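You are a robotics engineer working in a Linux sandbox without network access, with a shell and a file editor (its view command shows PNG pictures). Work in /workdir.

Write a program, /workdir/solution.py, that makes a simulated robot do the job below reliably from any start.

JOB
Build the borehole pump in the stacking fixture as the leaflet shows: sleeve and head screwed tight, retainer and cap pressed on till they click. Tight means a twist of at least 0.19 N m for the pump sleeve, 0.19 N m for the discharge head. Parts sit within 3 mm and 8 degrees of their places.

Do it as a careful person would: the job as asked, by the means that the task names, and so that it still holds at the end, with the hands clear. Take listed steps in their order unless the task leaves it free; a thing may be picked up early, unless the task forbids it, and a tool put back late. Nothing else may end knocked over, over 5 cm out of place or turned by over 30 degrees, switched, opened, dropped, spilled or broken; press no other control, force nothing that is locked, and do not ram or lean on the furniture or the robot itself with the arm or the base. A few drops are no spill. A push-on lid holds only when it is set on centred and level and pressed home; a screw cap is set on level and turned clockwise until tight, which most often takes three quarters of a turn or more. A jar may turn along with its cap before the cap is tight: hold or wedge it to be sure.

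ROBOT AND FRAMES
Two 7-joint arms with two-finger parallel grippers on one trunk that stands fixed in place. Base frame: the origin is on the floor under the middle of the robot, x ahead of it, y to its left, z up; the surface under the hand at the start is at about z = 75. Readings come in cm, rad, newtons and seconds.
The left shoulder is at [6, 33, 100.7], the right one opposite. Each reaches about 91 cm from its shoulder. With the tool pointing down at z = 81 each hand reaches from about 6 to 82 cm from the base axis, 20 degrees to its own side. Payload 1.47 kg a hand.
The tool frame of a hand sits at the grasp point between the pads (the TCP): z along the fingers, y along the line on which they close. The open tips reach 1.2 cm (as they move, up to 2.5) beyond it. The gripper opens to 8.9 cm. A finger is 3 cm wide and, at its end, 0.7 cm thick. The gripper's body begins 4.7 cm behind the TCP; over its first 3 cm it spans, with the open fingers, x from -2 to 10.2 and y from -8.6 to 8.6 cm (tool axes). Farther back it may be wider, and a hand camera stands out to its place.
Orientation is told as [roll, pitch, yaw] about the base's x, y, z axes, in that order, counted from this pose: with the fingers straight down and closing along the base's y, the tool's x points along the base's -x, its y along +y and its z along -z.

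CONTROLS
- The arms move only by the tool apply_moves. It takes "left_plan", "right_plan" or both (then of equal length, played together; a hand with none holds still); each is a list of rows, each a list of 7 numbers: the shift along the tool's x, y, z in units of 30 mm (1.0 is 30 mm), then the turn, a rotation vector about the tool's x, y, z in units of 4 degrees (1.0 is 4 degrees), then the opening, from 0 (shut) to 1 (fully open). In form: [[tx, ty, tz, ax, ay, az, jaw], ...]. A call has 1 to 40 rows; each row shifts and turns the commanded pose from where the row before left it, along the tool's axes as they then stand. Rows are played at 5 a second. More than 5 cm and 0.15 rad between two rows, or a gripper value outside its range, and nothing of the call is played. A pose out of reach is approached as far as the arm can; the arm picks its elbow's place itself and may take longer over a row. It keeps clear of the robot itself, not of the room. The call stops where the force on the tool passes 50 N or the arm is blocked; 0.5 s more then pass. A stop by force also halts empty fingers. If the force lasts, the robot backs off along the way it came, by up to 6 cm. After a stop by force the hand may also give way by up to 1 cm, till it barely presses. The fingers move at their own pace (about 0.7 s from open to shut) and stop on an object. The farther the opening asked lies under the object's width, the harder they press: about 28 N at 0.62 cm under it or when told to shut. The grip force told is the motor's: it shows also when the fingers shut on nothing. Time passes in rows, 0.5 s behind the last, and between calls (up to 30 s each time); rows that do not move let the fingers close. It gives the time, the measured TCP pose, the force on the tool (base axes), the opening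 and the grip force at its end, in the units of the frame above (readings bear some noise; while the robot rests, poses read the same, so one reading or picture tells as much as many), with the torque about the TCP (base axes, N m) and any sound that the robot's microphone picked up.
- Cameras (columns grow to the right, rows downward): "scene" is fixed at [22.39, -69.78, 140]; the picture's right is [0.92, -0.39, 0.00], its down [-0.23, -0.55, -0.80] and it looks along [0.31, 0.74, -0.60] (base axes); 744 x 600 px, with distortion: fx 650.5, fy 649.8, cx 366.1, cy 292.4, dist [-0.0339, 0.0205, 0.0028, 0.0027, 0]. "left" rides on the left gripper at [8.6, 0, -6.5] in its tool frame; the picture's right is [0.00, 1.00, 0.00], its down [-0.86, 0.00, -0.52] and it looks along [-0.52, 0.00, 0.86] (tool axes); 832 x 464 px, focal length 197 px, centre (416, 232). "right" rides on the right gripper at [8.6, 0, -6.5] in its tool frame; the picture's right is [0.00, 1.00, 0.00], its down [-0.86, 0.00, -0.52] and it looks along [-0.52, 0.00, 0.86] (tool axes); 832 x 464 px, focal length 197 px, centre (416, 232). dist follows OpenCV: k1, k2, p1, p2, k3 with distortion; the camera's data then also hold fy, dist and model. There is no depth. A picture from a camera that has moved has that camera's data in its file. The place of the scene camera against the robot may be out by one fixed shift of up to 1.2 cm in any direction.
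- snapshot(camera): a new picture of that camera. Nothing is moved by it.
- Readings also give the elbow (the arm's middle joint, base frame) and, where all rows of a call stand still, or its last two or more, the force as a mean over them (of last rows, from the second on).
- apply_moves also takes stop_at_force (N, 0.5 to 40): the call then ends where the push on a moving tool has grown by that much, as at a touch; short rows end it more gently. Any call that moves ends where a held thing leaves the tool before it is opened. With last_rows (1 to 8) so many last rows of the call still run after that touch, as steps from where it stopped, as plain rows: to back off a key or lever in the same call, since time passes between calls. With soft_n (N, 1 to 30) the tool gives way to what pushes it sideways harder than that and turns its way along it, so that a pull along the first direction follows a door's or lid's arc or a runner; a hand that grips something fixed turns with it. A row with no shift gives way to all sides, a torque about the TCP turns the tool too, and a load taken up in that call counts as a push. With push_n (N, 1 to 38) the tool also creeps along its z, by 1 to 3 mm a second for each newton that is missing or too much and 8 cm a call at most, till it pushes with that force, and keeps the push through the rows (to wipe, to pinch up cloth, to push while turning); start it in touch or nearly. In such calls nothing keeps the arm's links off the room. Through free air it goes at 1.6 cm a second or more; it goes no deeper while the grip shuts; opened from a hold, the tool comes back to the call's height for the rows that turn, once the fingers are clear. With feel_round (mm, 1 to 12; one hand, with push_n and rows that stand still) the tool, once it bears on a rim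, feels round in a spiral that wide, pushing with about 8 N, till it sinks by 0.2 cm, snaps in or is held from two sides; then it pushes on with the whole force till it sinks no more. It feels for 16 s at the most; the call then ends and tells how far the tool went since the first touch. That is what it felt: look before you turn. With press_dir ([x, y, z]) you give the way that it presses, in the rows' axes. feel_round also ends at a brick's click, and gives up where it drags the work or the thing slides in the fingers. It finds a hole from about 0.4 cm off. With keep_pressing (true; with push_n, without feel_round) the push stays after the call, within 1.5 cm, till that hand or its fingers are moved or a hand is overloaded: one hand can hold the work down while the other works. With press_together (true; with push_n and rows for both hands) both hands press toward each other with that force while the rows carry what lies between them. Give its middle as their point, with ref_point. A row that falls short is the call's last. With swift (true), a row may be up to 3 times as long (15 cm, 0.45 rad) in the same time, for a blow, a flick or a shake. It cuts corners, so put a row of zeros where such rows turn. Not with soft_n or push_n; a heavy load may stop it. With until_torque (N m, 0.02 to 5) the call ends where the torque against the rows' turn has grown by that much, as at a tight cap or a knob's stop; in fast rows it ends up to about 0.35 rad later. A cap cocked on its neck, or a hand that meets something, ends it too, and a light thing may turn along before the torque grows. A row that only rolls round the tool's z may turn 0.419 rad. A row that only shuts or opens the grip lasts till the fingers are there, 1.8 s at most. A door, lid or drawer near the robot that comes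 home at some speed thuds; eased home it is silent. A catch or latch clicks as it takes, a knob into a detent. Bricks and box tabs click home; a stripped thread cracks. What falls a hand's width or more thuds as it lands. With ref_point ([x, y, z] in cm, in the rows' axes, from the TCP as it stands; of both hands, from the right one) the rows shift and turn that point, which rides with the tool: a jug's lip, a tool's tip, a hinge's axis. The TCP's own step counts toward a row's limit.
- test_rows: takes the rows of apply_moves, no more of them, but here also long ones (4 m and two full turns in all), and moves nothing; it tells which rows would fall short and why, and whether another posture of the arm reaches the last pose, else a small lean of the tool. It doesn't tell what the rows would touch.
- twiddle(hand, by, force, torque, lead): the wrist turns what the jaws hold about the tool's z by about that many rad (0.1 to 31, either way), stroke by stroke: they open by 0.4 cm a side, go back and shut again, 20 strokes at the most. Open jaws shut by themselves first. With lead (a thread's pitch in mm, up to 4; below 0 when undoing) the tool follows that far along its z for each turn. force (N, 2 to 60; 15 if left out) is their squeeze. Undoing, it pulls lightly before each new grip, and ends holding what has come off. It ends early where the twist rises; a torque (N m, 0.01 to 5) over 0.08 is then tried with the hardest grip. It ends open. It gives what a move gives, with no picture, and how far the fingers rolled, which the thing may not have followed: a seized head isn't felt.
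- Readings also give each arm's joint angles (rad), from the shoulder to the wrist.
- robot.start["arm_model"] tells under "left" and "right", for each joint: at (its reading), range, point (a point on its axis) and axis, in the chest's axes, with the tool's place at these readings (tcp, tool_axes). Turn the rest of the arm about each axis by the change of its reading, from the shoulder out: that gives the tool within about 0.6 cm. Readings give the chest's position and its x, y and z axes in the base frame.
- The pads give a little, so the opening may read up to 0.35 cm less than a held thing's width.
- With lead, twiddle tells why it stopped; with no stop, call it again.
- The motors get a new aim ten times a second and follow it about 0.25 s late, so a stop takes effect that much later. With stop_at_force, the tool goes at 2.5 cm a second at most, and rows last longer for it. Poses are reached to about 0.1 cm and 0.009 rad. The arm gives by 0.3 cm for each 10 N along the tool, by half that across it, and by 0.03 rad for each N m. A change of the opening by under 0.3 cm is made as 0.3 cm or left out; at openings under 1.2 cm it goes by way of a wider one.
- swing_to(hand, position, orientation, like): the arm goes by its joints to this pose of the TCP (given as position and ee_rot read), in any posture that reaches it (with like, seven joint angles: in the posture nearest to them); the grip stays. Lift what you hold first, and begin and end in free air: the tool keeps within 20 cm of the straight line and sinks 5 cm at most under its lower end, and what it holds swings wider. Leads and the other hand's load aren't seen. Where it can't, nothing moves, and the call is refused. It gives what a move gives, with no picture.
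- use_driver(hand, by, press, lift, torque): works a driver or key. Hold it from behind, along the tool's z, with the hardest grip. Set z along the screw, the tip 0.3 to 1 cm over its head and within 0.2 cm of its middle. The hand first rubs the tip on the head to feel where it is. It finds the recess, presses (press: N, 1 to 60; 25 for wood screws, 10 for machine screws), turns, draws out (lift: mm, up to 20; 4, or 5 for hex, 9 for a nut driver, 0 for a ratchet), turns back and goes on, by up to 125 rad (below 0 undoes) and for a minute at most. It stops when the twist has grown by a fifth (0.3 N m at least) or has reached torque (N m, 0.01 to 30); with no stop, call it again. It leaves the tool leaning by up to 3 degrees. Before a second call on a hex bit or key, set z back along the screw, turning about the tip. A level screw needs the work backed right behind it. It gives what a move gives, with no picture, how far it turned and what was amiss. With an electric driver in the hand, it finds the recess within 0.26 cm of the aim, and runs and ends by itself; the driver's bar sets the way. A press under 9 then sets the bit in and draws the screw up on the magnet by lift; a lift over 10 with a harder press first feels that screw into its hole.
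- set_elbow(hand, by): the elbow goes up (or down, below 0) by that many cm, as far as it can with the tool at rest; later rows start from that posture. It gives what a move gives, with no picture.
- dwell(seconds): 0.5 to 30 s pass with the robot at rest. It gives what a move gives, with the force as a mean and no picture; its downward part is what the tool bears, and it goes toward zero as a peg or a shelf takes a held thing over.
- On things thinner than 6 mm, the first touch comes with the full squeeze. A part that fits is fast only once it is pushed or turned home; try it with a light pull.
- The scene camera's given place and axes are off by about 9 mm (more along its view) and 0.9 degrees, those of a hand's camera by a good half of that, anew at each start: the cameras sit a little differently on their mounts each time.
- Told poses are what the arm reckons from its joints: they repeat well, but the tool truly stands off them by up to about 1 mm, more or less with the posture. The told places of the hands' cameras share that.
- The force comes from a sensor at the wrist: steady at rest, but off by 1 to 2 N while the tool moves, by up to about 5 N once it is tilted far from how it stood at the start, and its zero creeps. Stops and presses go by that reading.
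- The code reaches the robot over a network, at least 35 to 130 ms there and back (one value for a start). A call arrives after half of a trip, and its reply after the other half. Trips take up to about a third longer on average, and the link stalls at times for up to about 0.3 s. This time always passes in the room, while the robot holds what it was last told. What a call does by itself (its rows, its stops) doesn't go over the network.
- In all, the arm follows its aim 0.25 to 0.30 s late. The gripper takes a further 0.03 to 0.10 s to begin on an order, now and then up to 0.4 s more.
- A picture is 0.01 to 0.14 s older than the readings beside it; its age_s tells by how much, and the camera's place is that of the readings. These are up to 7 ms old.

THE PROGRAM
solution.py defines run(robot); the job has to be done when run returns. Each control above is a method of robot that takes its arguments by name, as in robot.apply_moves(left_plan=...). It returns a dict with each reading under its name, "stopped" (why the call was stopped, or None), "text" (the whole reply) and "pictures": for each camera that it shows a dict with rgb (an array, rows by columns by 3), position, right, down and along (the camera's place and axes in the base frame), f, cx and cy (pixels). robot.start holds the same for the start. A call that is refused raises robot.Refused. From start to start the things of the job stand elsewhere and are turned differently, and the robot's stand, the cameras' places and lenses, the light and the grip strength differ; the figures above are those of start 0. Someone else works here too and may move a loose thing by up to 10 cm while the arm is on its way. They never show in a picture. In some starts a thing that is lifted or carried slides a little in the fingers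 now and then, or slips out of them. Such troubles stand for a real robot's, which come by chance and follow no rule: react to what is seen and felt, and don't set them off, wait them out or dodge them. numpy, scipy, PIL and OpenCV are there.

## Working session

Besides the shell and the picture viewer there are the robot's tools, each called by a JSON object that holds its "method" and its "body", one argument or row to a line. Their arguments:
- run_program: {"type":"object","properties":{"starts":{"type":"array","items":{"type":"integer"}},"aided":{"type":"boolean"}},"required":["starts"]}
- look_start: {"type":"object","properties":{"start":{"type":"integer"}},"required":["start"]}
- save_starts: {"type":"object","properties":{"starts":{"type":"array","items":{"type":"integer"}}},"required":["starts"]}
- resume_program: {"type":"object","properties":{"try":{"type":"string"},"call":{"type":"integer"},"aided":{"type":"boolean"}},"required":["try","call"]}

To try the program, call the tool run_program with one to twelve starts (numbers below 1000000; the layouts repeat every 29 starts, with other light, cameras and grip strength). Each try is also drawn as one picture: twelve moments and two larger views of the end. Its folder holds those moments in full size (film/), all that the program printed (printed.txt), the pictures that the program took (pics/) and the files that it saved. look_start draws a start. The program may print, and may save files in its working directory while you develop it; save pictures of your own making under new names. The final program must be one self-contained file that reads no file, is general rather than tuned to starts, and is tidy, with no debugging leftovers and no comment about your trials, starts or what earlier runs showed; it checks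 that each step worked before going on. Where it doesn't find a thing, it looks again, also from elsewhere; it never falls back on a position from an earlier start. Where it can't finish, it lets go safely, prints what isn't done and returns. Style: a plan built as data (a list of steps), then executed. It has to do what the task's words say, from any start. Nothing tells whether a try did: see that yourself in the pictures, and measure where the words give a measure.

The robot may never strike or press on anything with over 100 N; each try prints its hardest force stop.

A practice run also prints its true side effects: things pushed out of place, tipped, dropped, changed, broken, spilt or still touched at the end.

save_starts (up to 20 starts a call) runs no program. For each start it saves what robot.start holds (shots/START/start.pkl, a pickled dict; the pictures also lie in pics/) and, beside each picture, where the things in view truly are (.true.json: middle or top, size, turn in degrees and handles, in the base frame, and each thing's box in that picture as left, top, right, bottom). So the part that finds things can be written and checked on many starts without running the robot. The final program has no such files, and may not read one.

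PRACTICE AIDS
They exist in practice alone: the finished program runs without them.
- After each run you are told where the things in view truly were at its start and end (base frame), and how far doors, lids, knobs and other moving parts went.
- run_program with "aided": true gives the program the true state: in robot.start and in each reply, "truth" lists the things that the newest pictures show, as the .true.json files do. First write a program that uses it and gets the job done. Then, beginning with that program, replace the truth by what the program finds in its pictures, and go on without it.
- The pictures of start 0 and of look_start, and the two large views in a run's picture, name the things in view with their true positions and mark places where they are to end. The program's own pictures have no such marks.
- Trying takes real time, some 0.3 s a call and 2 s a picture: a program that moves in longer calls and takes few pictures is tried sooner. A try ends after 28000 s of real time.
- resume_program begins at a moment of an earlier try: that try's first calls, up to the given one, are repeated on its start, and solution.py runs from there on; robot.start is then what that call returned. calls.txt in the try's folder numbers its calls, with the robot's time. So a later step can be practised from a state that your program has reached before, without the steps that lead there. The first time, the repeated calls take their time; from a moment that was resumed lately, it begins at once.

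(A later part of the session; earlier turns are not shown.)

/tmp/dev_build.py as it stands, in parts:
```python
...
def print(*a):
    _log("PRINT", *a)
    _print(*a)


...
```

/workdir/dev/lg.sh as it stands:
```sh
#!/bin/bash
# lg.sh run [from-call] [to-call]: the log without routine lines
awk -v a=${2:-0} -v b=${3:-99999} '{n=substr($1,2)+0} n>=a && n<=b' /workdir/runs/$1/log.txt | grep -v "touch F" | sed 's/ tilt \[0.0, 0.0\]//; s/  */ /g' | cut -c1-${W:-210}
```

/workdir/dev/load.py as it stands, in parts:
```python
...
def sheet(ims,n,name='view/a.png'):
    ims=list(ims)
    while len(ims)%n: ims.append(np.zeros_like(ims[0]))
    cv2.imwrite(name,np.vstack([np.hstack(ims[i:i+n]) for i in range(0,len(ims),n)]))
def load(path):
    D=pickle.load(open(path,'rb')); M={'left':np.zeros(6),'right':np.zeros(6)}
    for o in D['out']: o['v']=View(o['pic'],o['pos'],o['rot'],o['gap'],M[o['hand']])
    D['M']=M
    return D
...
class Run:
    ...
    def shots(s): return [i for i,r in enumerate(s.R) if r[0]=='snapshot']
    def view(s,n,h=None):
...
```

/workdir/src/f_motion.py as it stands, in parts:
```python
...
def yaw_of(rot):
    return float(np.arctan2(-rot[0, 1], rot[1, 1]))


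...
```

{"method": "run_program", "body": {
  "starts": [1,2,3,5,6,7,8,10,11,12],
  "aided": true
}}

```text
start 1: the program ran to its end; ended at 412 s after 312 calls; force stops 0; side effects: bp intake is still touched; picture: runs/012_start1/film.png
truly, at the start (base frame, cm): intake housing middle [42.6, 30.3, 77.8], turned 177.0 degrees; pump shaft middle [55.9, 34.3, 82.5], turned -83.0 degrees; stage impeller middle [34.1, 30.2, 76.2], turned -68.0 degrees; stage diffuser middle [39.8, 21.4, 76.2], turned -22.0 degrees; stage impeller middle [34.6, 52.3, 76.2], turned -45.0 degrees; stage diffuser middle [52.9, 3.7, 76.2], turned 91.0 degrees; stage impeller middle [36.3, 14.1, 76.2], turned 22.0 degrees; stage diffuser middle [62.0, 0.0, 76.2], turned 60.0 degrees; stage impeller middle [56.3, 59.6, 76.2], turned -35.0 degrees; stage diffuser middle [54.6, -9.6, 76.2], turned 172.0 degrees; top bearing middle [40.6, 40.7, 75.8], turned 166.0 degrees; valve poppet middle [44.6, -10.4, 76.8], turned 50.0 degrees; pump sleeve middle [60.9, 22.8, 77.7], turned -43.0 degrees; discharge head middle [66.5, -17.1, 77.5], turned -48.0 degrees; valve retainer middle [35.2, -9.0, 75.9], turned 124.0 degrees; outlet cap middle [38.2, -25.0, 75.6], turned -163.0 degrees
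truly, at the end (base frame, cm): intake housing middle [53.0, 15.2, 81.8], turned 147.0 degrees; pump shaft middle [55.9, 34.3, 82.5], turned -83.0 degrees; stage impeller middle [34.1, 30.2, 76.2], turned -68.0 degrees; stage diffuser middle [39.8, 21.4, 76.2], turned -22.0 degrees; stage impeller middle [34.6, 52.3, 76.2], turned -45.0 degrees; stage diffuser middle [52.9, 3.7, 76.2], turned 91.0 degrees; stage impeller middle [36.3, 14.1, 76.2], turned 22.0 degrees; stage diffuser middle [62.0, 0.0, 76.2], turned 60.0 degrees; stage impeller middle [56.3, 59.6, 76.2], turned -35.0 degrees; stage diffuser middle [54.6, -9.6, 76.2], turned 172.0 degrees; top bearing middle [40.6, 40.7, 75.8], turned 166.0 degrees; valve poppet middle [44.6, -10.4, 76.8], turned 50.0 degrees; pump sleeve middle [50.0, 48.9, 81.7], turned 134.0 degrees; discharge head middle [66.5, -17.1, 77.5], turned -48.0 degrees; valve retainer middle [35.2, -9.0, 75.9], turned 124.0 degrees; outlet cap middle [38.2, -25.0, 75.6], turned -163.0 degrees
the housing does not come to rest on its seat
the housing does not come to rest on its seat
Not done: the housing could not be fitted

start 2: the program ran to its end; ended at 688 s after 459 calls; force stops 0; side effects: bp diffuser is still touched; picture: runs/012_start2/film.png
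truly, at the start (base frame, cm): intake housing middle [59.1, 33.3, 77.8], turned -41.0 degrees; pump shaft middle [52.9, 20.9, 82.5], turned -72.0 degrees; stage impeller middle [24.5, 23.3, 76.2], turned 99.0 degrees; stage diffuser middle [38.2, -7.5, 76.2], turned -111.0 degrees; stage impeller middle [19.3, 36.0, 76.2], turned -51.0 degrees; stage diffuser middle [29.4, -6.9, 76.2], turned 99.0 degrees; stage impeller middle [37.9, 33.6, 76.2], turned 37.0 degrees; stage diffuser middle [33.7, -17.5, 76.2], turned -128.0 degrees; stage impeller middle [45.5, 36.9, 76.2], turned 165.0 degrees; stage diffuser middle [20.7, -2.0, 76.2], turned 92.0 degrees; top bearing middle [25.1, 12.5, 75.8], turned 75.0 degrees; valve poppet middle [59.3, -33.6, 76.8], turned -79.0 degrees; pump sleeve middle [38.5, 17.5, 77.7], turned 6.0 degrees; discharge head middle [28.6, 3.6, 77.5], turned -124.0 degrees; valve retainer middle [44.2, -18.3, 75.9], turned 53.0 degrees; outlet cap middle [46.3, -10.0, 75.6], turned -123.0 degrees
truly, at the end (base frame, cm): intake housing middle [43.0, 5.0, 78.8], turned -90.0 degrees; pump shaft middle [43.0, 5.0, 85.9], turned -94.0 degrees; stage impeller middle [42.9, 5.0, 87.6], turned 86.0 degrees; stage diffuser middle [43.0, 5.1, 82.8], turned -111.0 degrees; stage impeller middle [19.3, 36.0, 76.2], turned -51.0 degrees; stage diffuser middle [29.4, -6.9, 76.2], turned 99.0 degrees; stage impeller middle [43.0, 5.0, 85.2], turned 26.0 degrees; stage diffuser middle [42.9, 5.0, 95.4], turned -114.0 degrees; stage diffuser middle [43.0, 5.1, 85.2], turned -164.0 degrees; top bearing middle [25.1, 12.5, 75.8], turned 75.0 degrees; pump sleeve middle [40.6, -30.7, 77.7], turned -89.0 degrees; discharge head middle [28.6, 3.6,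 77.5], turned -124.0 degrees; valve retainer middle [44.2, -18.3, 75.9], turned 53.0 degrees; outlet cap middle [46.3, -10.0, 75.6], turned -123.0 degrees; leaflet middle [62.4, -7.6, 88.3], turned -92.0 degrees; shaft block middle [52.9, 20.9, 76.2], turned -72.0 degrees
the diffuser does not come to rest on its seat
the diffuser does not come to rest on its seat
Not done: the diffuser could not be fitted

start 3: the program ran to its end; ended at 785 s after 274 calls; force stops 0; side effects: none; picture: runs/012_start3/film.png
truly, at the start (base frame, cm): intake housing middle [21.3, 14.6, 77.8], turned 107.0 degrees; pump shaft middle [43.7, 19.8, 82.5], turned -122.0 degrees; stage impeller middle [37.4, 40.8, 76.2], turned -70.0 degrees; stage diffuser middle [47.7, -21.8, 76.2], turned 172.0 degrees; stage impeller middle [34.3, 26.0, 76.2], turned -104.0 degrees; stage diffuser middle [28.7, -3.8, 76.2], turned 175.0 degrees; stage impeller middle [51.9, 2.5, 76.2], turned -112.0 degrees; stage diffuser middle [39.1, -12.3, 76.2], turned -81.0 degrees; stage impeller middle [33.2, 7.7, 76.2], turned 175.0 degrees; stage diffuser middle [35.2, -23.5, 76.2], turned 148.0 degrees; top bearing middle [32.6, 16.9, 75.8], turned -49.0 degrees; valve poppet middle [32.3, -37.2, 76.8], turned 0.0 degrees; pump sleeve middle [43.9, -39.2, 77.7], turned 58.0 degrees; discharge head middle [58.6, -33.3, 77.5], turned -7.0 degrees; valve retainer middle [25.6, -11.4, 75.9], turned 179.0 degrees; outlet cap middle [26.8, -43.9, 75.6], turned 117.0 degrees
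truly, at the end (base frame, cm): intake housing middle [43.0, 0.0, 78.8], turned 88.0 degrees; pump shaft middle [43.0, 0.0, 85.9], turned -165.0 degrees; stage diffuser middle [43.0, 0.0, 87.6], turned -161.0 degrees; stage diffuser middle [43.0, 0.0, 82.8], turned -158.0 degrees; stage impeller middle [43.0, 0.0, 90.0], turned -165.0 degrees; stage diffuser middle [43.0, 0.1, 85.2], turned -84.0 degrees; stage diffuser middle [43.0, 0.0, 90.0], turned 175.0 degrees; top bearing middle [43.0, 0.0, 92.0], turned -64.0 degrees; pump sleeve middle [43.0, 0.0, 87.3], turned 42.0 degrees; discharge head middle [43.0, 0.1, 95.0], turned 56.0 degrees; valve retainer middle [25.6, -11.4, 75.9], turned 179.0 degrees; leaflet middle [66.7, 3.2, 88.3], turned -87.0 degrees; shaft block middle [43.7, 19.7, 76.2], turned -122.0 degrees
Not done: the head does not get tight

start 5: the program ran to its end; ended at 825 s after 296 calls; force stops 0; side effects: none; picture: runs/012_start5/film.png
truly, at the start (base frame, cm): intake housing middle [42.5, 27.5, 77.8], turned -157.0 degrees; pump shaft middle [70.5, 25.2, 82.5], turned -73.0 degrees; stage impeller middle [71.6, 41.3, 76.2], turned 58.0 degrees; stage diffuser middle [71.0, -15.5, 76.2], turned -75.0 degrees; stage impeller middle [56.2, 42.8, 76.2], turned 143.0 degrees; stage diffuser middle [52.9, -28.4, 76.2], turned 168.0 degrees; stage impeller middle [54.4, 27.7, 76.2], turned -57.0 degrees; stage diffuser middle [57.4, -13.4, 76.2], turned 54.0 degrees; stage impeller middle [58.0, 36.0, 76.2], turned -177.0 degrees; stage diffuser middle [51.1, -0.6, 76.2], turned 137.0 degrees; top bearing middle [62.0, 21.1, 75.8], turned 66.0 degrees; valve poppet middle [44.1, -10.0, 76.8], turned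 124.0 degrees; pump sleeve middle [48.0, 11.9, 77.7], turned 51.0 degrees; discharge head middle [66.9, -40.2, 77.5], turned 112.0 degrees; valve retainer middle [81.1, -30.2, 75.9], turned -152.0 degrees; outlet cap middle [69.1, -25.6, 75.6], turned 164.0 degrees
truly, at the end (base frame, cm): intake housing middle [63.0, 5.0, 78.8], turned -152.0 degrees; pump shaft middle [63.0, 5.0, 85.9], turned -90.0 degrees; stage diffuser middle [63.0, 5.0, 90.0], turned -162.0 degrees; top bearing middle [63.0, 5.0, 92.0], turned 50.0 degrees; valve poppet middle [44.1, -10.0, 76.8], turned 124.0 degrees; pump sleeve middle [63.0, 5.0, 87.3], turned -31.0 degrees; discharge head middle [63.1, 5.0, 95.0], turned 150.0 degrees; valve retainer middle [81.1, -30.2, 75.9], turned -152.0 degrees; outlet cap middle [69.1, -25.6, 75.6], turned 164.0 degrees; leaflet middle [89.3, 3.1, 88.3], turned -83.0 degrees; shaft block middle [70.5, 25.3, 76.2], turned -73.0 degrees
Not done: the head does not get tight

start 6: the program ran to its end; ended at 615 s after 309 calls; force stops 0; side effects: none; picture: runs/012_start6/film.png
truly, at the start (base frame, cm): intake housing middle [41.6, -9.7, 77.8], turned 111.0 degrees; pump shaft middle [56.5, 16.6, 82.5], turned -84.0 degrees; stage impeller middle [59.6, 36.3, 76.2], turned -59.0 degrees; stage diffuser middle [43.0, -25.6, 76.2], turned 68.0 degrees; stage impeller middle [73.7, 24.2, 76.2], turned 120.0 degrees; stage diffuser middle [46.0, 11.2, 76.2], turned -10.0 degrees; stage impeller middle [46.1, 30.6, 76.2], turned -143.0 degrees; stage diffuser middle [53.4, -33.6, 76.2], turned 95.0 degrees; stage impeller middle [60.8, 9.0, 76.2], turned -13.0 degrees; stage diffuser middle [32.8, -20.7,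 76.2], turned -7.0 degrees; top bearing middle [61.7, -0.4, 75.8], turned -179.0 degrees; valve poppet middle [53.3, -41.9, 76.8], turned -93.0 degrees; pump sleeve middle [56.2, -11.8, 77.7], turned 58.0 degrees; discharge head middle [58.2, -24.8, 77.5], turned -58.0 degrees; valve retainer middle [36.6, -32.9, 75.9], turned 23.0 degrees; outlet cap middle [64.8, -37.8, 75.6], turned -79.0 degrees
truly, at the end (base frame, cm): intake housing middle [53.0, 0.0, 78.8], turned 89.0 degrees; pump shaft middle [53.0, 0.0, 85.9], turned -89.0 degrees; stage diffuser middle [53.1, 0.1, 90.0], turned -22.0 degrees; stage diffuser middle [52.9, 0.0, 82.8], turned 67.0 degrees; stage diffuser middle [53.0, 0.0, 85.2], turned 111.0 degrees; stage diffuser middle [53.0, 0.0, 87.6], turned 24.0 degrees; top bearing middle [53.0, 0.0, 92.0], turned -119.0 degrees; valve poppet middle [53.3, -41.9, 76.8], turned -93.0 degrees; pump sleeve middle [45.8, -17.9, 81.7], turned -102.0 degrees; discharge head middle [58.2, -24.8, 77.5], turned -58.0 degrees; valve retainer middle [36.6, -32.9, 75.9], turned 23.0 degrees; outlet cap middle [64.8, -37.8, 75.6], turned -79.0 degrees; shaft block middle [56.5, 16.7, 76.2], turned -84.0 degrees
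the impeller has been moved
the impeller has been moved
the sleeve has been moved
the fingers did not close on the sleeve
the sleeve is not where it was seen
the sleeve is not where it was seen
the sleeve is not where it was seen
the sleeve is not where it was seen
Not done: the sleeve could not be fitted

start 7: the program ran to its end; ended at 888 s after 404 calls; force stops 0; side effects: none; picture: runs/012_start7/film.png
truly, at the start (base frame, cm): intake housing middle [32.7, -4.6, 77.8], turned 148.0 degrees; pump shaft middle [51.9, 15.7, 82.5], turned -103.0 degrees; stage impeller middle [35.6, 17.1, 76.2], turned 146.0 degrees; stage diffuser middle [33.1, -14.3, 76.2], turned -178.0 degrees; stage impeller middle [28.0, 2.9, 76.2], turned 180.0 degrees; stage diffuser middle [28.9, -21.0, 76.2], turned 95.0 degrees; stage impeller middle [28.0, 11.8, 76.2], turned 120.0 degrees; stage diffuser middle [24.5, -9.7, 76.2], turned -9.0 degrees; stage impeller middle [40.4, 31.9, 76.2], turned 14.0 degrees; stage diffuser middle [54.2, -43.7, 76.2], turned -120.0 degrees; top bearing middle [32.7, 33.6, 75.8], turned 110.0 degrees; valve poppet middle [32.1, -39.6, 76.8], turned 66.0 degrees; pump sleeve middle [50.1, -8.7, 77.7], turned 118.0 degrees; discharge head middle [46.4, -17.4, 77.5], turned -91.0 degrees; valve retainer middle [53.0, -32.9, 75.9], turned -154.0 degrees; outlet cap middle [30.6, -30.2, 75.6], turned 54.0 degrees
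truly, at the end (base frame, cm): intake housing middle [43.0, 0.0, 78.8], turned 151.0 degrees; pump sleeve middle [43.0, 0.0, 87.3], turned -38.0 degrees; discharge head middle [43.0, 0.0, 95.0], turned -60.0 degrees; valve retainer middle [43.0, 0.0, 97.8], turned -114.0 degrees; outlet cap middle [43.0, 0.0, 98.4], turned 77.0 degrees
the retainer slipped out of the fingers
no snap

start 8: the program ran to its end; ended at 767 s after 333 calls; force stops 0; side effects: none; picture: runs/012_start8/film.png
truly, at the start (base frame, cm): intake housing middle [41.0, 48.2, 77.8], turned 103.0 degrees; pump shaft middle [55.2, 32.6, 82.5], turned -59.0 degrees; stage impeller middle [54.2, 45.6, 76.2], turned -75.0 degrees; stage diffuser middle [54.2, 24.1, 76.2], turned -98.0 degrees; stage impeller middle [65.0, 35.6, 76.2], turned 67.0 degrees; stage diffuser middle [57.9, -28.0, 76.2], turned -93.0 degrees; stage impeller middle [34.0, 28.8, 76.2], turned 66.0 degrees; stage diffuser middle [33.2, -10.7, 76.2], turned 133.0 degrees; stage impeller middle [42.9, 35.5, 76.2], turned 59.0 degrees; stage diffuser middle [54.4, -2.2, 76.2], turned 42.0 degrees; top bearing middle [34.6, 40.5, 75.8], turned 87.0 degrees; valve poppet middle [42.9, -34.8, 76.8], turned -95.0 degrees; pump sleeve middle [46.7, -15.2, 77.7], turned 164.0 degrees; discharge head middle [36.9, 10.8, 77.5], turned -166.0 degrees; valve retainer middle [61.4, -11.2, 75.9], turned 29.0 degrees; outlet cap middle [62.4, 19.5, 75.6], turned 32.0 degrees
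truly, at the end (base frame, cm): intake housing middle [53.0, 10.0, 78.8], turned 31.0 degrees; pump sleeve middle [53.0, 10.0, 87.3], turned 45.0 degrees; discharge head middle [53.0, 10.0, 95.0], turned 180.0 degrees; outlet cap middle [53.0, 10.0, 98.4], turned -43.0 degrees; shaft block middle [55.1, 32.6, 76.2], turned -59.0 degrees
the bearing has been moved

start 10: the program ran to its end; ended at 564 s after 272 calls; force stops 0; side effects: none; picture: runs/012_start10/film.png
truly, at the start (base frame, cm): intake housing middle [34.4, 32.2, 77.8], turned 156.0 degrees; pump shaft middle [47.5, 28.3, 82.5], turned -130.0 degrees; stage impeller middle [24.3, 31.1, 76.2], turned 22.0 degrees; stage diffuser middle [48.8, -31.4, 76.2], turned -156.0 degrees; stage impeller middle [21.8, 50.7, 76.2], turned -98.0 degrees; stage diffuser middle [40.5, 2.0, 76.2], turned -59.0 degrees; stage impeller middle [30.2, 41.0, 76.2], turned 80.0 degrees; stage diffuser middle [31.3, 22.6, 76.2], turned -2.0 degrees; stage impeller middle [42.4, 61.6, 76.2], turned 25.0 degrees; stage diffuser middle [30.3, -19.2, 76.2], turned 56.0 degrees; top bearing middle [45.1, 47.1, 75.8], turned 116.0 degrees; valve poppet middle [27.8, 11.8, 76.8], turned -104.0 degrees; pump sleeve middle [26.4, -4.6, 77.7], turned -71.0 degrees; discharge head middle [40.9, -16.1, 77.5], turned 90.0 degrees; valve retainer middle [52.0, 0.7, 75.9], turned -107.0 degrees; outlet cap middle [49.3, -16.3, 75.6], turned -20.0 degrees
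truly, at the end (base frame, cm): intake housing middle [43.0, 15.1, 78.8], turned 150.0 degrees; stage diffuser middle [43.0, 15.1, 82.8], turned -111.0 degrees; stage diffuser middle [43.0, 15.1, 85.2], turned -73.0 degrees; stage diffuser middle [43.0, 15.1, 87.6], turned -2.0 degrees; stage diffuser middle [43.1, 15.1, 90.0], turned -170.0 degrees; top bearing middle [42.9, 15.1, 92.0], turned 71.0 degrees; valve poppet middle [27.8, 11.8, 76.8], turned -104.0 degrees; pump sleeve middle [35.9, -3.0, 81.7], turned 45.0 degrees; discharge head middle [40.9, -16.1, 77.5], turned 90.0 degrees; valve retainer middle [52.0, 0.7, 75.9], turned -107.0 degrees; outlet cap middle [49.3, -16.3, 75.6], turned -20.0 degrees; shaft block middle [47.5, 28.4, 76.2], turned -130.0 degrees
the impeller has been moved
the sleeve has been moved
Not done: the sleeve is not to be seen

start 11: the program ran to its end; ended at 468 s after 238 calls; force stops 0; side effects: none; picture: runs/012_start11/film.png
truly, at the start (base frame, cm): intake housing middle [47.3, -10.2, 77.8], turned -179.0 degrees; pump shaft middle [51.5, 14.2, 82.5], turned -100.0 degrees; stage impeller middle [28.1, 19.5, 76.2], turned 7.0 degrees; stage diffuser middle [43.4, -29.7, 76.2], turned -14.0 degrees; stage impeller middle [70.5, 29.9, 76.2], turned 3.0 degrees; stage diffuser middle [29.1, -6.8, 76.2], turned -87.0 degrees; stage impeller middle [46.7, 33.3, 76.2], turned 59.0 degrees; stage diffuser middle [53.3, -18.5, 76.2], turned 34.0 degrees; stage impeller middle [40.2, 25.5, 76.2], turned 7.0 degrees; stage diffuser middle [42.0, -39.1, 76.2], turned 171.0 degrees; top bearing middle [47.4, 24.3, 75.8], turned -161.0 degrees; valve poppet middle [58.7, -26.3, 76.8], turned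 -100.0 degrees; pump sleeve middle [33.9, -17.3, 77.7], turned 27.0 degrees; discharge head middle [57.1, 5.8, 77.5], turned 83.0 degrees; valve retainer middle [52.4, -39.2, 75.9], turned 57.0 degrees; outlet cap middle [30.7, -30.5, 75.6], turned -40.0 degrees
truly, at the end (base frame, cm): intake housing middle [48.0, 0.0, 78.8], turned 150.0 degrees; pump shaft middle [48.0, 0.0, 85.9], turned -167.0 degrees; stage impeller middle [48.0, 0.0, 90.0], turned -44.0 degrees; stage diffuser middle [48.1, 0.0, 85.2], turned 16.0 degrees; stage diffuser middle [48.0, 0.1, 90.0], turned -87.0 degrees; stage diffuser middle [48.0, 0.1, 87.6], turned 65.0 degrees; stage diffuser middle [48.1, 0.0, 82.8], turned -143.0 degrees; top bearing middle [48.1, 0.0, 92.0], turned 169.0 degrees; valve poppet middle [58.7, -26.3, 76.8], turned -100.0 degrees; pump sleeve middle [33.9, -17.3, 77.7], turned 27.0 degrees; discharge head middle [57.1, 5.8, 77.5], turned 83.0 degrees; valve retainer middle [52.4, -39.2, 75.9], turned 57.0 degrees; outlet cap middle [30.7, -30.5, 75.6], turned -40.0 degrees; shaft block middle [51.5, 14.2, 76.2], turned -100.0 degrees
the left hand was stopped on its way: it fell short
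the left hand was stopped on its way: it fell short
the left hand was stopped on its way: it fell short
the left hand was stopped on its way: it fell short
the left hand was stopped on its way: it fell short
the left hand was stopped on its way: it fell short
Not done: the sleeve could not be fitted

start 12: the program ran to its end; ended at 525 s after 370 calls; force stops 0; side effects: bp diffuser is still touched; picture: runs/012_start12/film.png
truly, at the start (base frame, cm): intake housing middle [64.1, 28.8, 77.8], turned 59.0 degrees; pump shaft middle [68.1, 12.1, 82.5], turned -91.0 degrees; stage impeller middle [53.4, 27.0, 76.2], turned 61.0 degrees; stage diffuser middle [50.0, -47.7, 76.2], turned -84.0 degrees; stage impeller middle [49.9, 2.8, 76.2], turned -131.0 degrees; stage diffuser middle [40.9, -5.6, 76.2], turned 150.0 degrees; stage impeller middle [40.4, 17.6, 76.2], turned 66.0 degrees; stage diffuser middle [49.5, -26.7, 76.2], turned 93.0 degrees; stage impeller middle [52.3, 39.7, 76.2], turned 159.0 degrees; stage diffuser middle [62.1, -11.8, 76.2], turned -26.0 degrees; top bearing middle [52.1, 12.9, 75.8], turned 90.0 degrees; valve poppet middle [52.1, -35.9, 76.8], turned 108.0 degrees; pump sleeve middle [49.0, -15.9, 77.7], turned 171.0 degrees; discharge head middle [75.8, -36.1, 77.5], turned -29.0 degrees; valve retainer middle [64.1, -39.9, 75.9], turned 128.0 degrees; outlet cap middle [60.2, -26.3, 75.6], turned -78.0 degrees
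truly, at the end (base frame, cm): intake housing middle [58.0, 0.1, 78.8], turned 30.0 degrees; pump shaft middle [58.0, 0.1, 85.9], turned -131.0 degrees; stage impeller middle [53.4, 27.0, 76.2], turned 61.0 degrees; stage diffuser middle [50.0, -47.7, 76.2], turned -84.0 degrees; stage impeller middle [49.9, 2.8, 76.2], turned -131.0 degrees; stage diffuser middle [58.5, 0.0, 95.9], turned 120.0 degrees; stage impeller middle [40.4, 17.6, 76.2], turned 66.0 degrees; stage diffuser middle [49.5, -26.7, 76.2], turned 93.0 degrees; stage impeller middle [58.0, 0.1, 82.8], turned -5.0 degrees; stage diffuser middle [62.1, -11.8, 76.2], turned -26.0 degrees; top bearing middle [52.1, 12.9, 75.8], turned 90.0 degrees; valve poppet middle [52.1, -35.9, 76.8], turned 108.0 degrees; pump sleeve middle [50.9, -16.1, 81.7], turned 14.0 degrees; discharge head middle [75.8, -36.1, 77.5], turned -29.0 degrees; valve retainer middle [64.1, -39.9, 75.9], turned 128.0 degrees; outlet cap middle [60.2, -26.3, 75.6], turned -78.0 degrees
the diffuser does not come to rest on its seat
the diffuser does not come to rest on its seat
Not done: the diffuser could not be fitted
```

```bash
cd /workdir
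echo == 1; W=130 dev/lg.sh 012_start1 26 | grep -v "fit sleeve" | head -42; echo == 3; dev/lg.sh 012_start3 | grep -E "twiddle|lowered to (6|17|18)\." | cut -c1-200; echo == 5;  dev/lg.sh 012_start5 | grep -E "twiddle"; echo == 7;  dev/lg.sh 012_start7 | grep -E "twiddle|heard|PRINT"; echo == 8; dev/lg.sh 012_start8 | grep -E "twiddle|heard|PRINT"
```

```text
== 1
[26 68s] calib n5 [-0.161, 0.337, -0.412, 0.003, -0.007, -0.012] fixture [53.0, 15.04, 75.0] yaw -0.002 sup 0.65
[26 68s] choose left sleeve [55.9, 27.3, 77.7] spin 0 lean -1.57
[32 80s] closed gap 5.39 joints [-0.1, 0.7, 0.4, 1.7, -0.3, 0.8, -0.3]
[39 93s] lowered to -0.04 off axis [-2.96, 34.01] F [-2.9, 1.0, 1.2] gap 5.39
[41 97s] choose left housing [42.7, 30.4, 75.0] spin 180 lean 0.00
[43 101s] fit housing r7 sup 0.71 at [42.63, 30.4, 75.0] d [-0.03, -0.01, 0.0]
[43 101s] foot_angle 30.0 clarity 1.43
[45 104s] fit housing r7 sup 0.77 at [42.65, 30.31, 75.0] d [0.02, -0.1, 0.0]
[48 108s] fit housing r4 sup 0.76 at [42.67, 30.28, 75.0] d [0.02, -0.03, 0.0]
[49 110s] closed gap 5.60 joints [-0.6, 0.0, 0.7, 2.6, -0.0, 0.5, 0.1]
[52 114s] fit housing r3 sup 0.77 at [49.95, 17.03, 78.66] d [-0.12, 0.14, 0.0] tilt [0.4, -0.5]
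[52 114s] fit housing r14 sup 0.77 at [49.95, 17.04, 78.66] d [-0.12, 0.14, 0.0] tilt [0.5, -0.5]
[52 114s] fit fixture r4 sup 0.76 at [53.01, 15.09, 74.93] d [0.0, 0.05, -0.07]
[52 114s] mouth-axis [0.0, 0.05, 2.2] joints [-0.4, 0.3, 0.8, 2.2, -0.3, 0.7, 0.0]
[57 121s] lowered to 1.93 off axis [-0.08, 0.02] F [-0.1, -0.6, -3.3] gap 5.60
[62 126s] lowered to 1.90 off axis [-0.06, 0.02] F [0.7, -0.2, -2.6] gap 5.60
[67 132s] lowered to 1.92 off axis [-0.06, 0.04] F [0.2, 0.1, -2.4] gap 5.60
[71 136s] lowered to 1.93 off axis [-0.05, 0.03] F [-0.2, -0.2, -2.8] gap 5.60
[76 142s] lowered to 1.96 off axis [-0.07, -0.03] F [0.4, 0.5, -3.5] gap 5.60
[81 148s] lowered to 1.91 off axis [-0.05, 0.04] F [3.0, -0.4, -3.1] gap 5.60
[85 152s] lowered to 1.91 off axis [-0.08, 0.03] F [0.8, -0.3, -2.6] gap 5.60
[89 157s] lowered to 1.91 off axis [-0.08, 0.03] F [0.4, -0.6, -2.7] gap 5.60
[93 162s] lowered to 1.91 off axis [-0.08, 0.06] F [0.2, -0.2, -2.5] gap 5.60
[98 167s] lowered to 1.89 off axis [-0.07, 0.04] F [1.2, 0.3, -2.6] gap 5.60
[102 172s] lowered to 1.88 off axis [-0.09, 0.05] F [0.9, -0.2, -2.7] gap 5.60
[106 177s] lowered to 1.88 off axis [-0.11, 0.06] F [1.0, -0.3, -2.4] gap 5.60
[111 182s] lowered to 1.88 off axis [-0.11, 0.07] F [0.5, -0.3, -2.6] gap 5.60
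[116 188s] lowered to 1.89 off axis [-0.12, 0.05] F [0.0, -0.6, -2.9] gap 5.60
[120 193s] lowered to 1.87 off axis [-0.12, 0.08] F [2.8, 0.0, -3.7] gap 5.60
[124 198s] lowered to 1.89 off axis [-0.1, 0.08] F [0.6, 0.4, -2.7] gap 5.60
[128 202s] lowered to 1.87 off axis [-0.14, 0.06] F [2.6, -0.6, -3.3] gap 5.60
[133 208s] lowered to 1.90 off axis [-0.14, 0.05] F [-0.1, 0.7, -2.5] gap 5.60
[138 214s] lowered to 1.86 off axis [-0.15, 0.09] F [-0.1, -1.4, -4.9] gap 5.60
[143 219s] lowered to 2.00 off axis [-0.15, 0.11] F [-0.8, -2.7, -2.9] gap 5.60
[148 225s] lowered to 1.93 off axis [-0.16, 0.05] F [0.7, 1.0, -3.5] gap 5.60
[152 230s] lowered to 1.92 off axis [-0.15, 0.06] F [-1.7, -2.1, -4.4] gap 5.60
[156 234s] lowered to 1.90 off axis [-0.12, 0.07] F [-2.0, -1.1, -4.1] gap 5.60
[160 239s] lowered to 1.88 off axis [-0.16, 0.06] F [-0.9, -0.2, -3.5] gap 5.60
[164 243s] lowered to 1.87 off axis [-0.15, 0.07] F [-2.0, -1.8, -4.0] gap 5.60
[169 249s] lowered to 1.87 off axis [-0.14, 0.07] F [-2.0, -1.8, -4.4] gap 5.60
[173 253s] lowered to 1.96 off axis [-0.08, 0.03] F [-1.1, -1.1, -2.8] gap 5.60
[178 259s] lowered to 1.98 off axis [-0.09, 0.07] F [-0.9, -2.6, -2.6] gap 5.60
== 3
[83 172s] lowered to 6.64 off axis [-0.01, -0.04] F [-0.1, 0.2, 0.6] gap 1.59
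[101 205s] lowered to 6.60 off axis [0.04, -0.09] F [0.0, -0.2, 0.0] gap 4.76
[252 485s] lowered to 6.21 off axis [0.0, 0.09] F [-0.8, 0.4, -1.8] gap 5.45
[253 548s] <twiddle> fingers rolled: 18.326 | strokes: 7 F [-0.6, 0.2, -0.4] T [-0.05, -0.07, 0.01]
[254 568s] <twiddle> fingers rolled: 0.349 | strokes: 2 | stopped: the twist at the wrist rose to the torque asked for F [-1.1, 0.1, -0.4] T [-0.03, -0.14, 0.01]
[271 595s] lowered to 17.48 off axis [-0.02, -0.0] F [-0.8, 0.4, -1.9] gap 3.96
[272 659s] <twiddle> fingers rolled: 18.326 | strokes: 7 F [-1.0, -0.1, -0.5] T [0.0, -0.14, 0.01]
[273 721s] <twiddle> fingers rolled: 15.708 | strokes: 6 F [-1.1, 0.3, -0.3] T [-0.04, -0.13, 0.01]
[274 785s] <twiddle> fingers rolled: 15.882 | strokes: 6 F [-1.0, 0.1, -0.1] T [-0.02, -0.13, 0.01]
== 5
[258 554s] <twiddle> fingers rolled: 18.675 | strokes: 7 F [0.1, -0.1, -0.1] T [0.02, 0.03, 0.01]
[259 574s] <twiddle> fingers rolled: 0.017 | strokes: 2 | stopped: the twist at the wrist rose to the torque asked for F [0.2, -0.4, -0.1] T [0.07, 0.05, 0.01]
[294 700s] <twiddle> fingers rolled: 18.675 | strokes: 7 F [0.4, -0.1, 0.2] T [0.01, 0.05, 0.0]
[295 762s] <twiddle> fingers rolled: 15.708 | strokes: 6 F [0.4, 0.2, -0.2] T [-0.03, 0.05, 0.0]
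[296 825s] <twiddle> fingers rolled: 15.708 | strokes: 6 F [0.4, 0.4, 0.2] T [-0.06, 0.07, 0.0]
== 7
[259 568s] <twiddle> fingers rolled: 18.326 | strokes: 7 F [-0.4, 0.3, -0.4] T [-0.05, -0.06, 0.02]
[260 588s] <twiddle> fingers rolled: 0.454 | strokes: 2 | stopped: the twist at the wrist rose to the torque asked for F [-0.6, 0.2, -0.1] T [-0.05, -0.09, 0.01]
[276 675s] <twiddle> fingers rolled: 18.326 | strokes: 7 F [-0.9, 0.5, -0.1] T [-0.07, -0.13, 0.02]
[277 697s] <twiddle> fingers rolled: 0.349 | strokes: 2 | stopped: the twist at the wrist rose to the torque asked for F [-0.8, 0.3, 0.2] T [-0.05, -0.12, 0.02]
[365 818s] <apply_moves> heard: thud | stopped in row 10 (right hand): the held thing left the tool F [-0.8, 0.0, 0.4] T [0.0, -0.13, 0.03]
[365 818s] PRINT the retainer slipped out of the fingers
[381 844s] PRINT no snap
[400 880s] <apply_moves> heard: snap, snap F [-1.8, 1.2, 26.5] T [0.09, 0.14, -0.03]
== 8
[208 397s] PRINT the bearing has been moved
[256 540s] <twiddle> fingers rolled: 18.5 | strokes: 7 F [-0.1, -0.4, -0.3] T [0.06, -0.02, -0.01]
[257 561s] <twiddle> fingers rolled: 0.192 | strokes: 2 | stopped: the twist at the wrist rose to the torque asked for F [-0.2, -0.6, -0.2] T [0.09, -0.03, -0.01]
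[274 648s] <twiddle> fingers rolled: 18.5 | strokes: 7 F [0.0, -0.5, -0.1] T [0.07, 0.0, -0.01]
[275 669s] <twiddle> fingers rolled: 0.175 | strokes: 2 | stopped: the twist at the wrist rose to the torque asked for F [-0.1, -0.6, -0.2] T [0.08, -0.01, -0.01]
[310 726s] <apply_moves> heard: snap F [-1.6, -2.9, 23.8] T [0.02, 0.06, -0.03]
[329 760s] <apply_moves> heard: snap F [-3.2, 1.6, 25.4] T [-0.05, 0.01, -0.02]
```

```bash
cd /workdir; cat > /tmp/a.py <<'E'
exec(open('dev/load.py').read())
r=Run('012_start1')
out=[]
for l in r.log:
    m=re.match(r'\[(\d+) .*lowered to (\S+) off axis (\[.*?\]) F (\[.*?\])',l)
    if m and int(m[1])>50:
        rep=r.R[int(m[1])][2]; out.append('%s %s %.1f'%(m[2],m[3],np.degrees(rep['left_ee_rot'][2])))
print(' | '.join(out))
for n in (48,52): print([t for t in r.view(n).truth if 'housing' in t['name']], np.degrees(yaw_of(r.view(n).tool_rot)))
E
python /tmp/a.py; for s in 2 3 5 6 7 8 10 11 12; do echo -n "$s: "; dev/lg.sh 012_start$s | awk '/foot_angle/{printf "%s %s %s | ", $3,$4,$6} /BUILT housing/{exit} /lowered to [12]\./{printf "%s ", $5}'; echo; done; W=150 dev/lg.sh 012_start3 254 274;  W=150 dev/lg.sh 012_start5 259 296
```

```text
1.93 [-0.08, 0.02] 150.0 | 1.90 [-0.06, 0.02] 150.0 | 1.92 [-0.06, 0.04] 150.0 | 1.93 [-0.05, 0.03] 150.0 | 1.96 [-0.07, -0.03] 150.0 | 1.91 [-0.05, 0.04] 150.2 | 1.91 [-0.08, 0.03] 150.3 | 1.91 [-0.08, 0.03] 150.3 | 1.91 [-0.08, 0.06] 150.3 | 1.89 [-0.07, 0.04] 150.4 | 1.88 [-0.09, 0.05] 150.4 | 1.88 [-0.11, 0.06] 150.4 | 1.88 [-0.11, 0.07] 150.4 | 1.89 [-0.12, 0.05] 150.3 | 1.87 [-0.12, 0.08] 150.3 | 1.89 [-0.1, 0.08] 150.2 | 1.87 [-0.14, 0.06] 150.3 | 1.90 [-0.14, 0.05] 150.2 | 1.86 [-0.15, 0.09] 150.3 | 2.00 [-0.15, 0.11] 150.2 | 1.93 [-0.16, 0.05] 150.2 | 1.92 [-0.15, 0.06] 150.2 | 1.90 [-0.12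, 0.07] 150.2 | 1.88 [-0.16, 0.06] 150.2 | 1.87 [-0.15, 0.07] 150.3 | 1.87 [-0.14, 0.07] 150.2 | 1.96 [-0.08, 0.03] 150.2 | 1.98 [-0.09, 0.07] 150.2 | 1.97 [-0.01, 0.04] 150.3 | 1.93 [-0.05, 0.04] 150.2 | 1.95 [-0.03, 0.02] 150.2 | 2.02 [0.02, 0.09] 150.2 | 1.91 [-0.07, 0.05] 150.4 | 1.93 [-0.08, 0.08] 150.5 | 1.92 [-0.06, 0.06] 150.4 | 1.91 [-0.08, 0.06] 150.4 | 1.93 [-0.06, 0.04] 149.9 | 1.94 [-0.08, 0.02] 149.9 | 1.93 [-0.1, 0.02] 149.9 | 1.95 [-0.08, 0.01] 149.8 | 1.94 [-0.06, 0.04] 150.0 | 1.92 [-0.1, 0.08] 150.0 | 2.09 [-0.02, -0.06] 149.8 | 1.91 [-0.14, 0.06] 149.9 | 1.94 [-0.13, 0.1] 149.9 | 1.90 [-0.14, 0.09] 149.9 | 1.95 [-0.1, 0.07] 149.9 | 1.91 [-0.14, 0.09] 149.9 | 1.89 [-0.13, 0.08] 149.9 | 1.88 [-0.15, 0.11] 149.9 | 1.93 [-0.15, 0.11] 149.9 | 1.93 [-0.12, 0.08] 149.9 | 2.01 [-0.03, 0.05] 149.9 | 1.94 [-0.17, 0.11] 149.9 | 1.98 [-0.14, 0.08] 149.9 | 1.92 [-0.11, 0.09] 149.9
[{'name': 'intake housing', 'centre': [42.6, 30.3, 77.8], 'size': [5.6, 5.6, 5.6], 'yaw': 177.0, 'tilt': 0, 'foot_top_z': [75.0, 80.6]}] -179.679106184651
[{'name': 'intake housing', 'centre': [50.0, 16.9, 81.5], 'size': [5.6, 5.6, 5.6], 'yaw': 147.0, 'tilt': 0, 'foot_top_z': [78.7, 84.3]}] 150.00080913362467
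2: foot_angle 49.5 1.71 | 1.98 2.00 2.01 
3: foot_angle 16.5 1.77 | 1.92 1.06 
5: foot_angle 54.0 1.26 | 2.04 1.98 1.07 
6: foot_angle 21.0 1.78 | 1.91 1.06 
7: foot_angle 57.0 1.51 | 1.89 1.07 
8: foot_angle 13.5 1.69 | 1.07 
10: foot_angle 6.0 1.63 | 1.12 
11: foot_angle 31.5 2.04 | 2.01 1.08 
12: foot_angle 28.5 1.65 | 1.86 1.04 
[254 568s] <twiddle> fingers rolled: 0.349 | strokes: 2 | stopped: the twist at the wrist rose to the torque asked for F [-1.1, 0.1, -0.4] T [-0.03, -
[257 571s] fit sleeve r5 sup 0.89 at [43.15, -0.12, 80.74] d [0.03, -0.05, 0.14] tilt [-0.1, 0.3]
[257 571s] BUILT sleeve at [0.02, -0.02, 5.6]
[257 571s] choose right head [58.6, -33.4, 75.0] spin 180 lean 0.00
[259 575s] fit head r7 sup 0.87 at [58.68, -33.39, 75.0] d [0.13, 0.03, 0.0]
[262 578s] fit head r4 sup 0.84 at [58.61, -33.36, 75.0] d [-0.07, 0.04, 0.0]
[263 580s] closed gap 3.96 joints [-0.0, 0.4, 0.0, 2.0, -0.0, 0.7, -0.0]
[266 586s] fit head r3 sup 0.74 at [40.71, -2.56, 95.66] d [0.07, -0.11, 0.01] tilt [0.1, 0.2]
[266 586s] fit head r14 sup 0.76 at [40.72, -2.55, 95.67] d [0.08, -0.1, 0.02] tilt [0.2, 0.3]
[266 586s] fit sleeve r4 sup 0.84 at [43.08, -0.06, 80.6] d [-0.01, -0.01, 0.0]
[266 586s] mouth-axis [-0.01, -0.01, 19.0] joints [0.3, -0.0, 0.4, 2.0, 0.0, 1.2, -0.1]
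[271 595s] lowered to 17.48 off axis [-0.02, -0.0] F [-0.8, 0.4, -1.9] gap 3.96
[272 659s] <twiddle> fingers rolled: 18.326 | strokes: 7 F [-1.0, -0.1, -0.5] T [0.0, -0.14, 0.01]
[273 721s] <twiddle> fingers rolled: 15.708 | strokes: 6 F [-1.1, 0.3, -0.3] T [-0.04, -0.13, 0.01]
[274 785s] <twiddle> fingers rolled: 15.882 | strokes: 6 F [-1.0, 0.1, -0.1] T [-0.02, -0.13, 0.01]
[274 785s] PRINT Not done: the head does not get tight
[274 785s] cpu 31 s
[259 574s] <twiddle> fingers rolled: 0.017 | strokes: 2 | stopped: the twist at the wrist rose to the torque asked for F [0.2, -0.4, -0.1] T [0.07, 0.
[262 577s] fit sleeve r5 sup 0.90 at [63.0, 5.12, 80.69] d [-0.11, -0.01, 0.09] tilt [0.1, -0.3]
[262 577s] BUILT sleeve at [0.09, 0.04, 5.6]
[262 577s] choose None
[262 577s] choose right head [66.7, -40.2, 75.0] spin 180 lean 0.00
[265 586s] fit head r7 sup 0.92 at [66.95, -40.08, 75.0] d [0.27, 0.09, 0.0]
[268 590s] fit head r4 sup 0.82 at [66.89, -40.08, 75.0] d [-0.06, 0.0, 0.0]
[269 591s] closed gap 4.00 joints [-0.1, 0.7, -0.1, 1.6, 0.1, 0.9, -0.2]
[272 596s] fit head r3 sup 0.84 at [58.04, -14.84, 77.57] d [0.03, 0.11, -0.05] tilt [-0.2, 0.2]
[272 596s] fit head r14 sup 0.85 at [58.04, -14.85, 77.58] d [0.02, 0.1, -0.04] tilt [0.2, 0.3]
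[276 603s] lowered to -0.02 off axis [-4.87, -19.98] F [0.0, 0.3, -2.6] gap 4.00
[278 606s] choose left head [58.1, -14.8, 75.0] spin 135 lean 0.00
[281 616s] fit head r7 sup 0.87 at [58.17, -14.92, 75.0] d [0.04, -0.08, 0.0]
[284 619s] fit head r4 sup 0.80 at [58.14, -14.87, 75.0] d [-0.03, 0.05, 0.0]
[285 621s] closed gap 3.96 joints [0.7, 1.1, 0.2, 0.8, -0.2, 1.2, 0.0]
[288 626s] fit head r3 sup 0.78 at [59.96, 6.81, 95.63] d [0.08, 0.07, 0.02] tilt [0.2, -0.0]
[288 626s] fit head r14 sup 0.78 at [59.96, 6.81, 95.63] d [0.08, 0.07, 0.02] tilt [0.3, -0.0]
[288 626s] fit sleeve r4 sup 0.87 at [62.97, 5.07, 80.64] d [-0.05, -0.03, 0.04]
[288 626s] mouth-axis [-0.05, -0.03, 19.0] joints [0.3, 0.5, 0.2, 1.3, -0.1, 1.4, -0.0]
[293 636s] lowered to 17.48 off axis [-0.06, -0.07] F [1.2, 0.0, -1.9] gap 3.96
[294 700s] <twiddle> fingers rolled: 18.675 | strokes: 7 F [0.4, -0.1, 0.2] T [0.01, 0.05, 0.0]
[295 762s] <twiddle> fingers rolled: 15.708 | strokes: 6 F [0.4, 0.2, -0.2] T [-0.03, 0.05, 0.0]
[296 825s] <twiddle> fingers rolled: 15.708 | strokes: 6 F [0.4, 0.4, 0.2] T [-0.06, 0.07, 0.0]
[296 825s] PRINT Not done: the head does not get tight
[296 825s] cpu 31 s
```

```bash
cd /workdir; cat > /tmp/a.py <<'E'
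exec(open('dev/load.py').read())
for name in ('010_start26','012_start3','012_start5','012_start7','012_start8'):
    r=Run(name)
    tw=[i for i,x in enumerate(r.R) if x[0]=='twiddle' and r.R[i-1][0]!='twiddle']
    for i in tw:
        h=r.R[i][1]['hand']; s=[n for n in r.shots() if n<i][-1]; v=r.view(s)
        print(name,h,[(t['name'][-6:],t['centre'],t['yaw'],t['tilt']) for t in v.truth if t['name'].endswith(('head','sleeve')) and t['centre'][2]>85])
        for n in (i-2,i-1,i):
            rep=r.R[n][2]; print('    ',n,rep['time_s'],len(r.R[n][1].get(h+'_plan',[])),rep[h+'_position'],rep[h+'_ee_rot'],rep[h+'_force'],re.findall(r'in row \d+',rep['text']))
        s=[n for n in r.shots() if n>i]
        if s: print('    after',[(t['name'][-6:],t['centre'],t['yaw'],t['tilt'],t['foot_top_z']) for t in r.view(s[0]).truth if t['name'].endswith(('head','sleeve')) and t['centre'][2]>85])
E
python /tmp/a.py
```

```text
010_start26 left [('sleeve', [55.0, 1.9, 100.7], -26.0, 1)]
     346 577.2 2 [57.99, -0.1, 103.76] [-0.007, 0.002, 2.613] [0.2, -0.1, -3.1] []
     347 585.5 40 [57.97, 0.02, 91.96] [-0.004, 0.005, 2.613] [0.4, 0.0, -1.7] ['in row 38']
     348 655.8 0 [58.03, 0.06, 91.61] [-0.009, -0.012, 0.512] [-0.1, 0.1, 0.3] []
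    after [('sleeve', [58.0, 0.0, 87.3], -24.0, 0, [80.6, 94.0])]
010_start26 right [('sleeve', [58.0, 0.0, 87.3], -24.0, 0), ('e head', [55.1, -1.4, 98.1], -100.0, 0)]
     364 681.4 2 [58.16, 0.24, 99.93] [0.01, -0.002, -2.618] [-0.2, 0.2, -4.1] []
     365 685.0 20 [58.19, 0.23, 98.64] [0.008, -0.002, -2.618] [-0.2, 0.1, -2.3] ['in row 15']
     366 749.7 0 [57.84, 0.22, 98.28] [-0.007, 0.005, 0.866] [-0.3, 0.0, -0.4] []
    after [('sleeve', [58.0, 0.0, 87.3], -27.0, 0, [80.6, 94.0]), ('e head', [58.0, 0.0, 95.0], -80.0, 0, [92.5, 97.5])]
012_start3 right [('sleeve', [40.7, -2.5, 100.9], 44.0, 180)]
     251 483.9 40 [43.02, 0.05, 91.82] [-0.007, 0.003, -2.361] [-0.9, 0.2, -0.8] []
     252 485.2 7 [43.02, 0.05, 91.82] [-0.007, 0.003, -2.361] [-0.8, 0.4, -1.8] ['in row 4']
     253 547.7 0 [43.05, -0.09, 91.55] [0.002, 0.0, 1.309] [-0.6, 0.2, -0.4] []
    after [('sleeve', [43.0, 0.0, 87.3], 44.0, 180, [80.6, 94.0])]
012_start3 right [('sleeve', [43.0, 0.0, 87.3], 44.0, 180), ('e head', [40.6, -2.5, 98.1], 38.0, 0)]
     270 590.5 2 [43.11, 0.12, 99.97] [-0.009, 0.007, -2.353] [-0.8, 0.1, -3.9] []
     271 595.2 21 [43.14, 0.14, 97.95] [-0.007, 0.007, -2.353] [-0.8, 0.4, -1.9] ['in row 21']
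     272 659.2 0 [43.03, -0.01, 97.98] [-0.011, -0.007, 1.326] [-1.0, -0.1, -0.5] []
012_start5 left [('sleeve', [60.3, 6.7, 100.8], -30.0, 180)]
     256 488.9 40 [63.27, 4.84, 91.81] [-0.014, -0.007, 2.621] [0.3, -0.7, -3.4] []
     257 490.4 7 [63.21, 4.85, 91.73] [-0.012, -0.005, 2.621] [-0.1, -0.4, -2.6] ['in row 5']
     258 553.8 0 [62.94, 4.83, 91.65] [0.005, 0.012, -0.351] [0.1, -0.1, -0.1] []
    after [('sleeve', [63.0, 5.0, 87.3], -28.0, 180, [80.6, 94.0])]
012_start5 left [('sleeve', [63.0, 5.0, 87.3], -28.0, 180), ('e head', [60.0, 6.7, 98.1], 143.0, 0)]
     292 631.0 2 [62.96, 5.02, 99.99] [-0.003, 0.007, 2.618] [0.4, 0.1, -4.2] []
     293 635.7 21 [62.94, 4.91, 97.91] [-0.003, 0.009, 2.618] [1.2, 0.0, -1.9] ['in row 21']
     294 700.2 0 [62.94, 4.93, 98.01] [-0.009, 0.002, -0.349] [0.4, -0.1, 0.2] []
012_start7 right [('sleeve', [40.3, -2.5, 100.7], -39.0, 0)]
     257 503.3 40 [43.0, -0.1, 91.7] [0.004, 0.007, -2.358] [-1.9, 1.9, -3.2] []
     258 504.7 7 [43.0, -0.06, 91.7] [0.007, 0.007, -2.358] [-1.8, 0.9, -3.3] ['in row 4']
     259 568.0 0 [42.93, 0.05, 91.49] [0.0, 0.0, 1.311] [-0.4, 0.3, -0.4] []
    after [('sleeve', [43.0, 0.0, 87.3], -39.0, 0, [80.6, 94.0])]
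012_start7 right [('sleeve', [43.0, 0.0, 87.3], -39.0, 0), ('e head', [40.5, -2.5, 98.1], -61.0, 0)]
     274 607.5 3 [42.92, 0.04, 99.96] [0.002, 0.014, -2.347] [-0.7, 0.2, -4.0] []
     275 610.9 21 [42.96, 0.06, 98.4] [0.002, 0.014, -2.347] [-0.8, 0.4, -3.0] ['in row 14']
     276 675.2 0 [42.92, -0.04, 98.11] [0.005, -0.005, 1.302] [-0.9, 0.5, -0.1] []
    after [('sleeve', [43.0, 0.0, 87.3], -37.0, 0, [80.6, 94.0]), ('e head', [43.0, 0.0, 95.0], -59.0, 0, [92.5, 97.4])]
012_start8 right [('sleeve', [50.3, 7.6, 100.8], 44.0, 1)]
     254 477.1 40 [52.85, 9.96, 91.82] [-0.007, -0.003, -2.351] [0.6, -0.5, -3.7] []
     255 478.6 7 [52.84, 9.98, 91.83] [-0.005, -0.002, -2.351] [1.2, -0.4, -2.1] ['in row 5']
     256 540.3 0 [52.99, 10.0, 91.71] [0.0, -0.005, 1.143] [-0.1, -0.4, -0.3] []
    after [('sleeve', [53.0, 10.0, 87.3], 45.0, 0, [80.6, 94.0])]
012_start8 right [('sleeve', [53.0, 10.0, 87.3], 45.0, 0), ('e head', [50.6, 7.5, 98.1], 180.0, 0)]
     272 579.8 2 [52.77, 9.93, 99.97] [0.004, 0.009, -2.346] [0.1, -0.3, -3.9] []
     273 583.9 21 [52.81, 9.91, 98.39] [0.004, 0.009, -2.346] [0.8, -0.5, -1.9] ['in row 17']
     274 647.9 0 [52.94, 9.99, 98.11] [-0.005, -0.002, 1.138] [0.0, -0.5, -0.1] []
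    after [('sleeve', [53.0, 10.0, 87.3], 45.0, 0, [80.6, 94.0]), ('e head', [53.0, 10.0, 95.0], 180.0, 0, [92.5, 97.4])]
```

```bash
cd /workdir; cat > /tmp/a.py <<'E'
exec(open('dev/load.py').read())
ims=[]
for name in ('012_start3','012_start5','012_start7','012_start8'):
    r=Run(name)
    ns=[int(m[1]) for l in r.log for m in [re.match(r'\[(\d+) .*fit sleeve r(7|4|5) ',l)] if m]
    print(name,ns)
    for n in (ns[0],ns[1],ns[2],ns[3]):
        v=r.view(n); t=[t for t in v.truth if 'sleeve' in t['name']][0]; print(n,t['tilt'],t['yaw'],end='; ')
        ims.append(cv2.resize(v.rgb[:,184:648,::-1].astype(np.uint8),(400,400),interpolation=cv2.INTER_AREA))
    print()
sheet(ims,4)
E
python /tmp/a.py
```

```text
012_start3 [227, 230, 240, 243, 257, 266]
227 90 58.0; 230 90 58.0; 240 180 14.0; 243 180 14.0; 
012_start5 [28, 31, 244, 247, 262, 288]
28 90 51.0; 31 90 51.0; 244 180 -30.0; 247 180 -30.0; 
012_start7 [29, 32, 245, 248, 263, 272]
29 90 118.0; 32 90 118.0; 245 0 -84.0; 248 0 -84.0; 
012_start8 [228, 231, 243, 246, 260, 269]
228 90 164.0; 231 90 164.0; 243 0 29.0; 246 0 29.0; 
```

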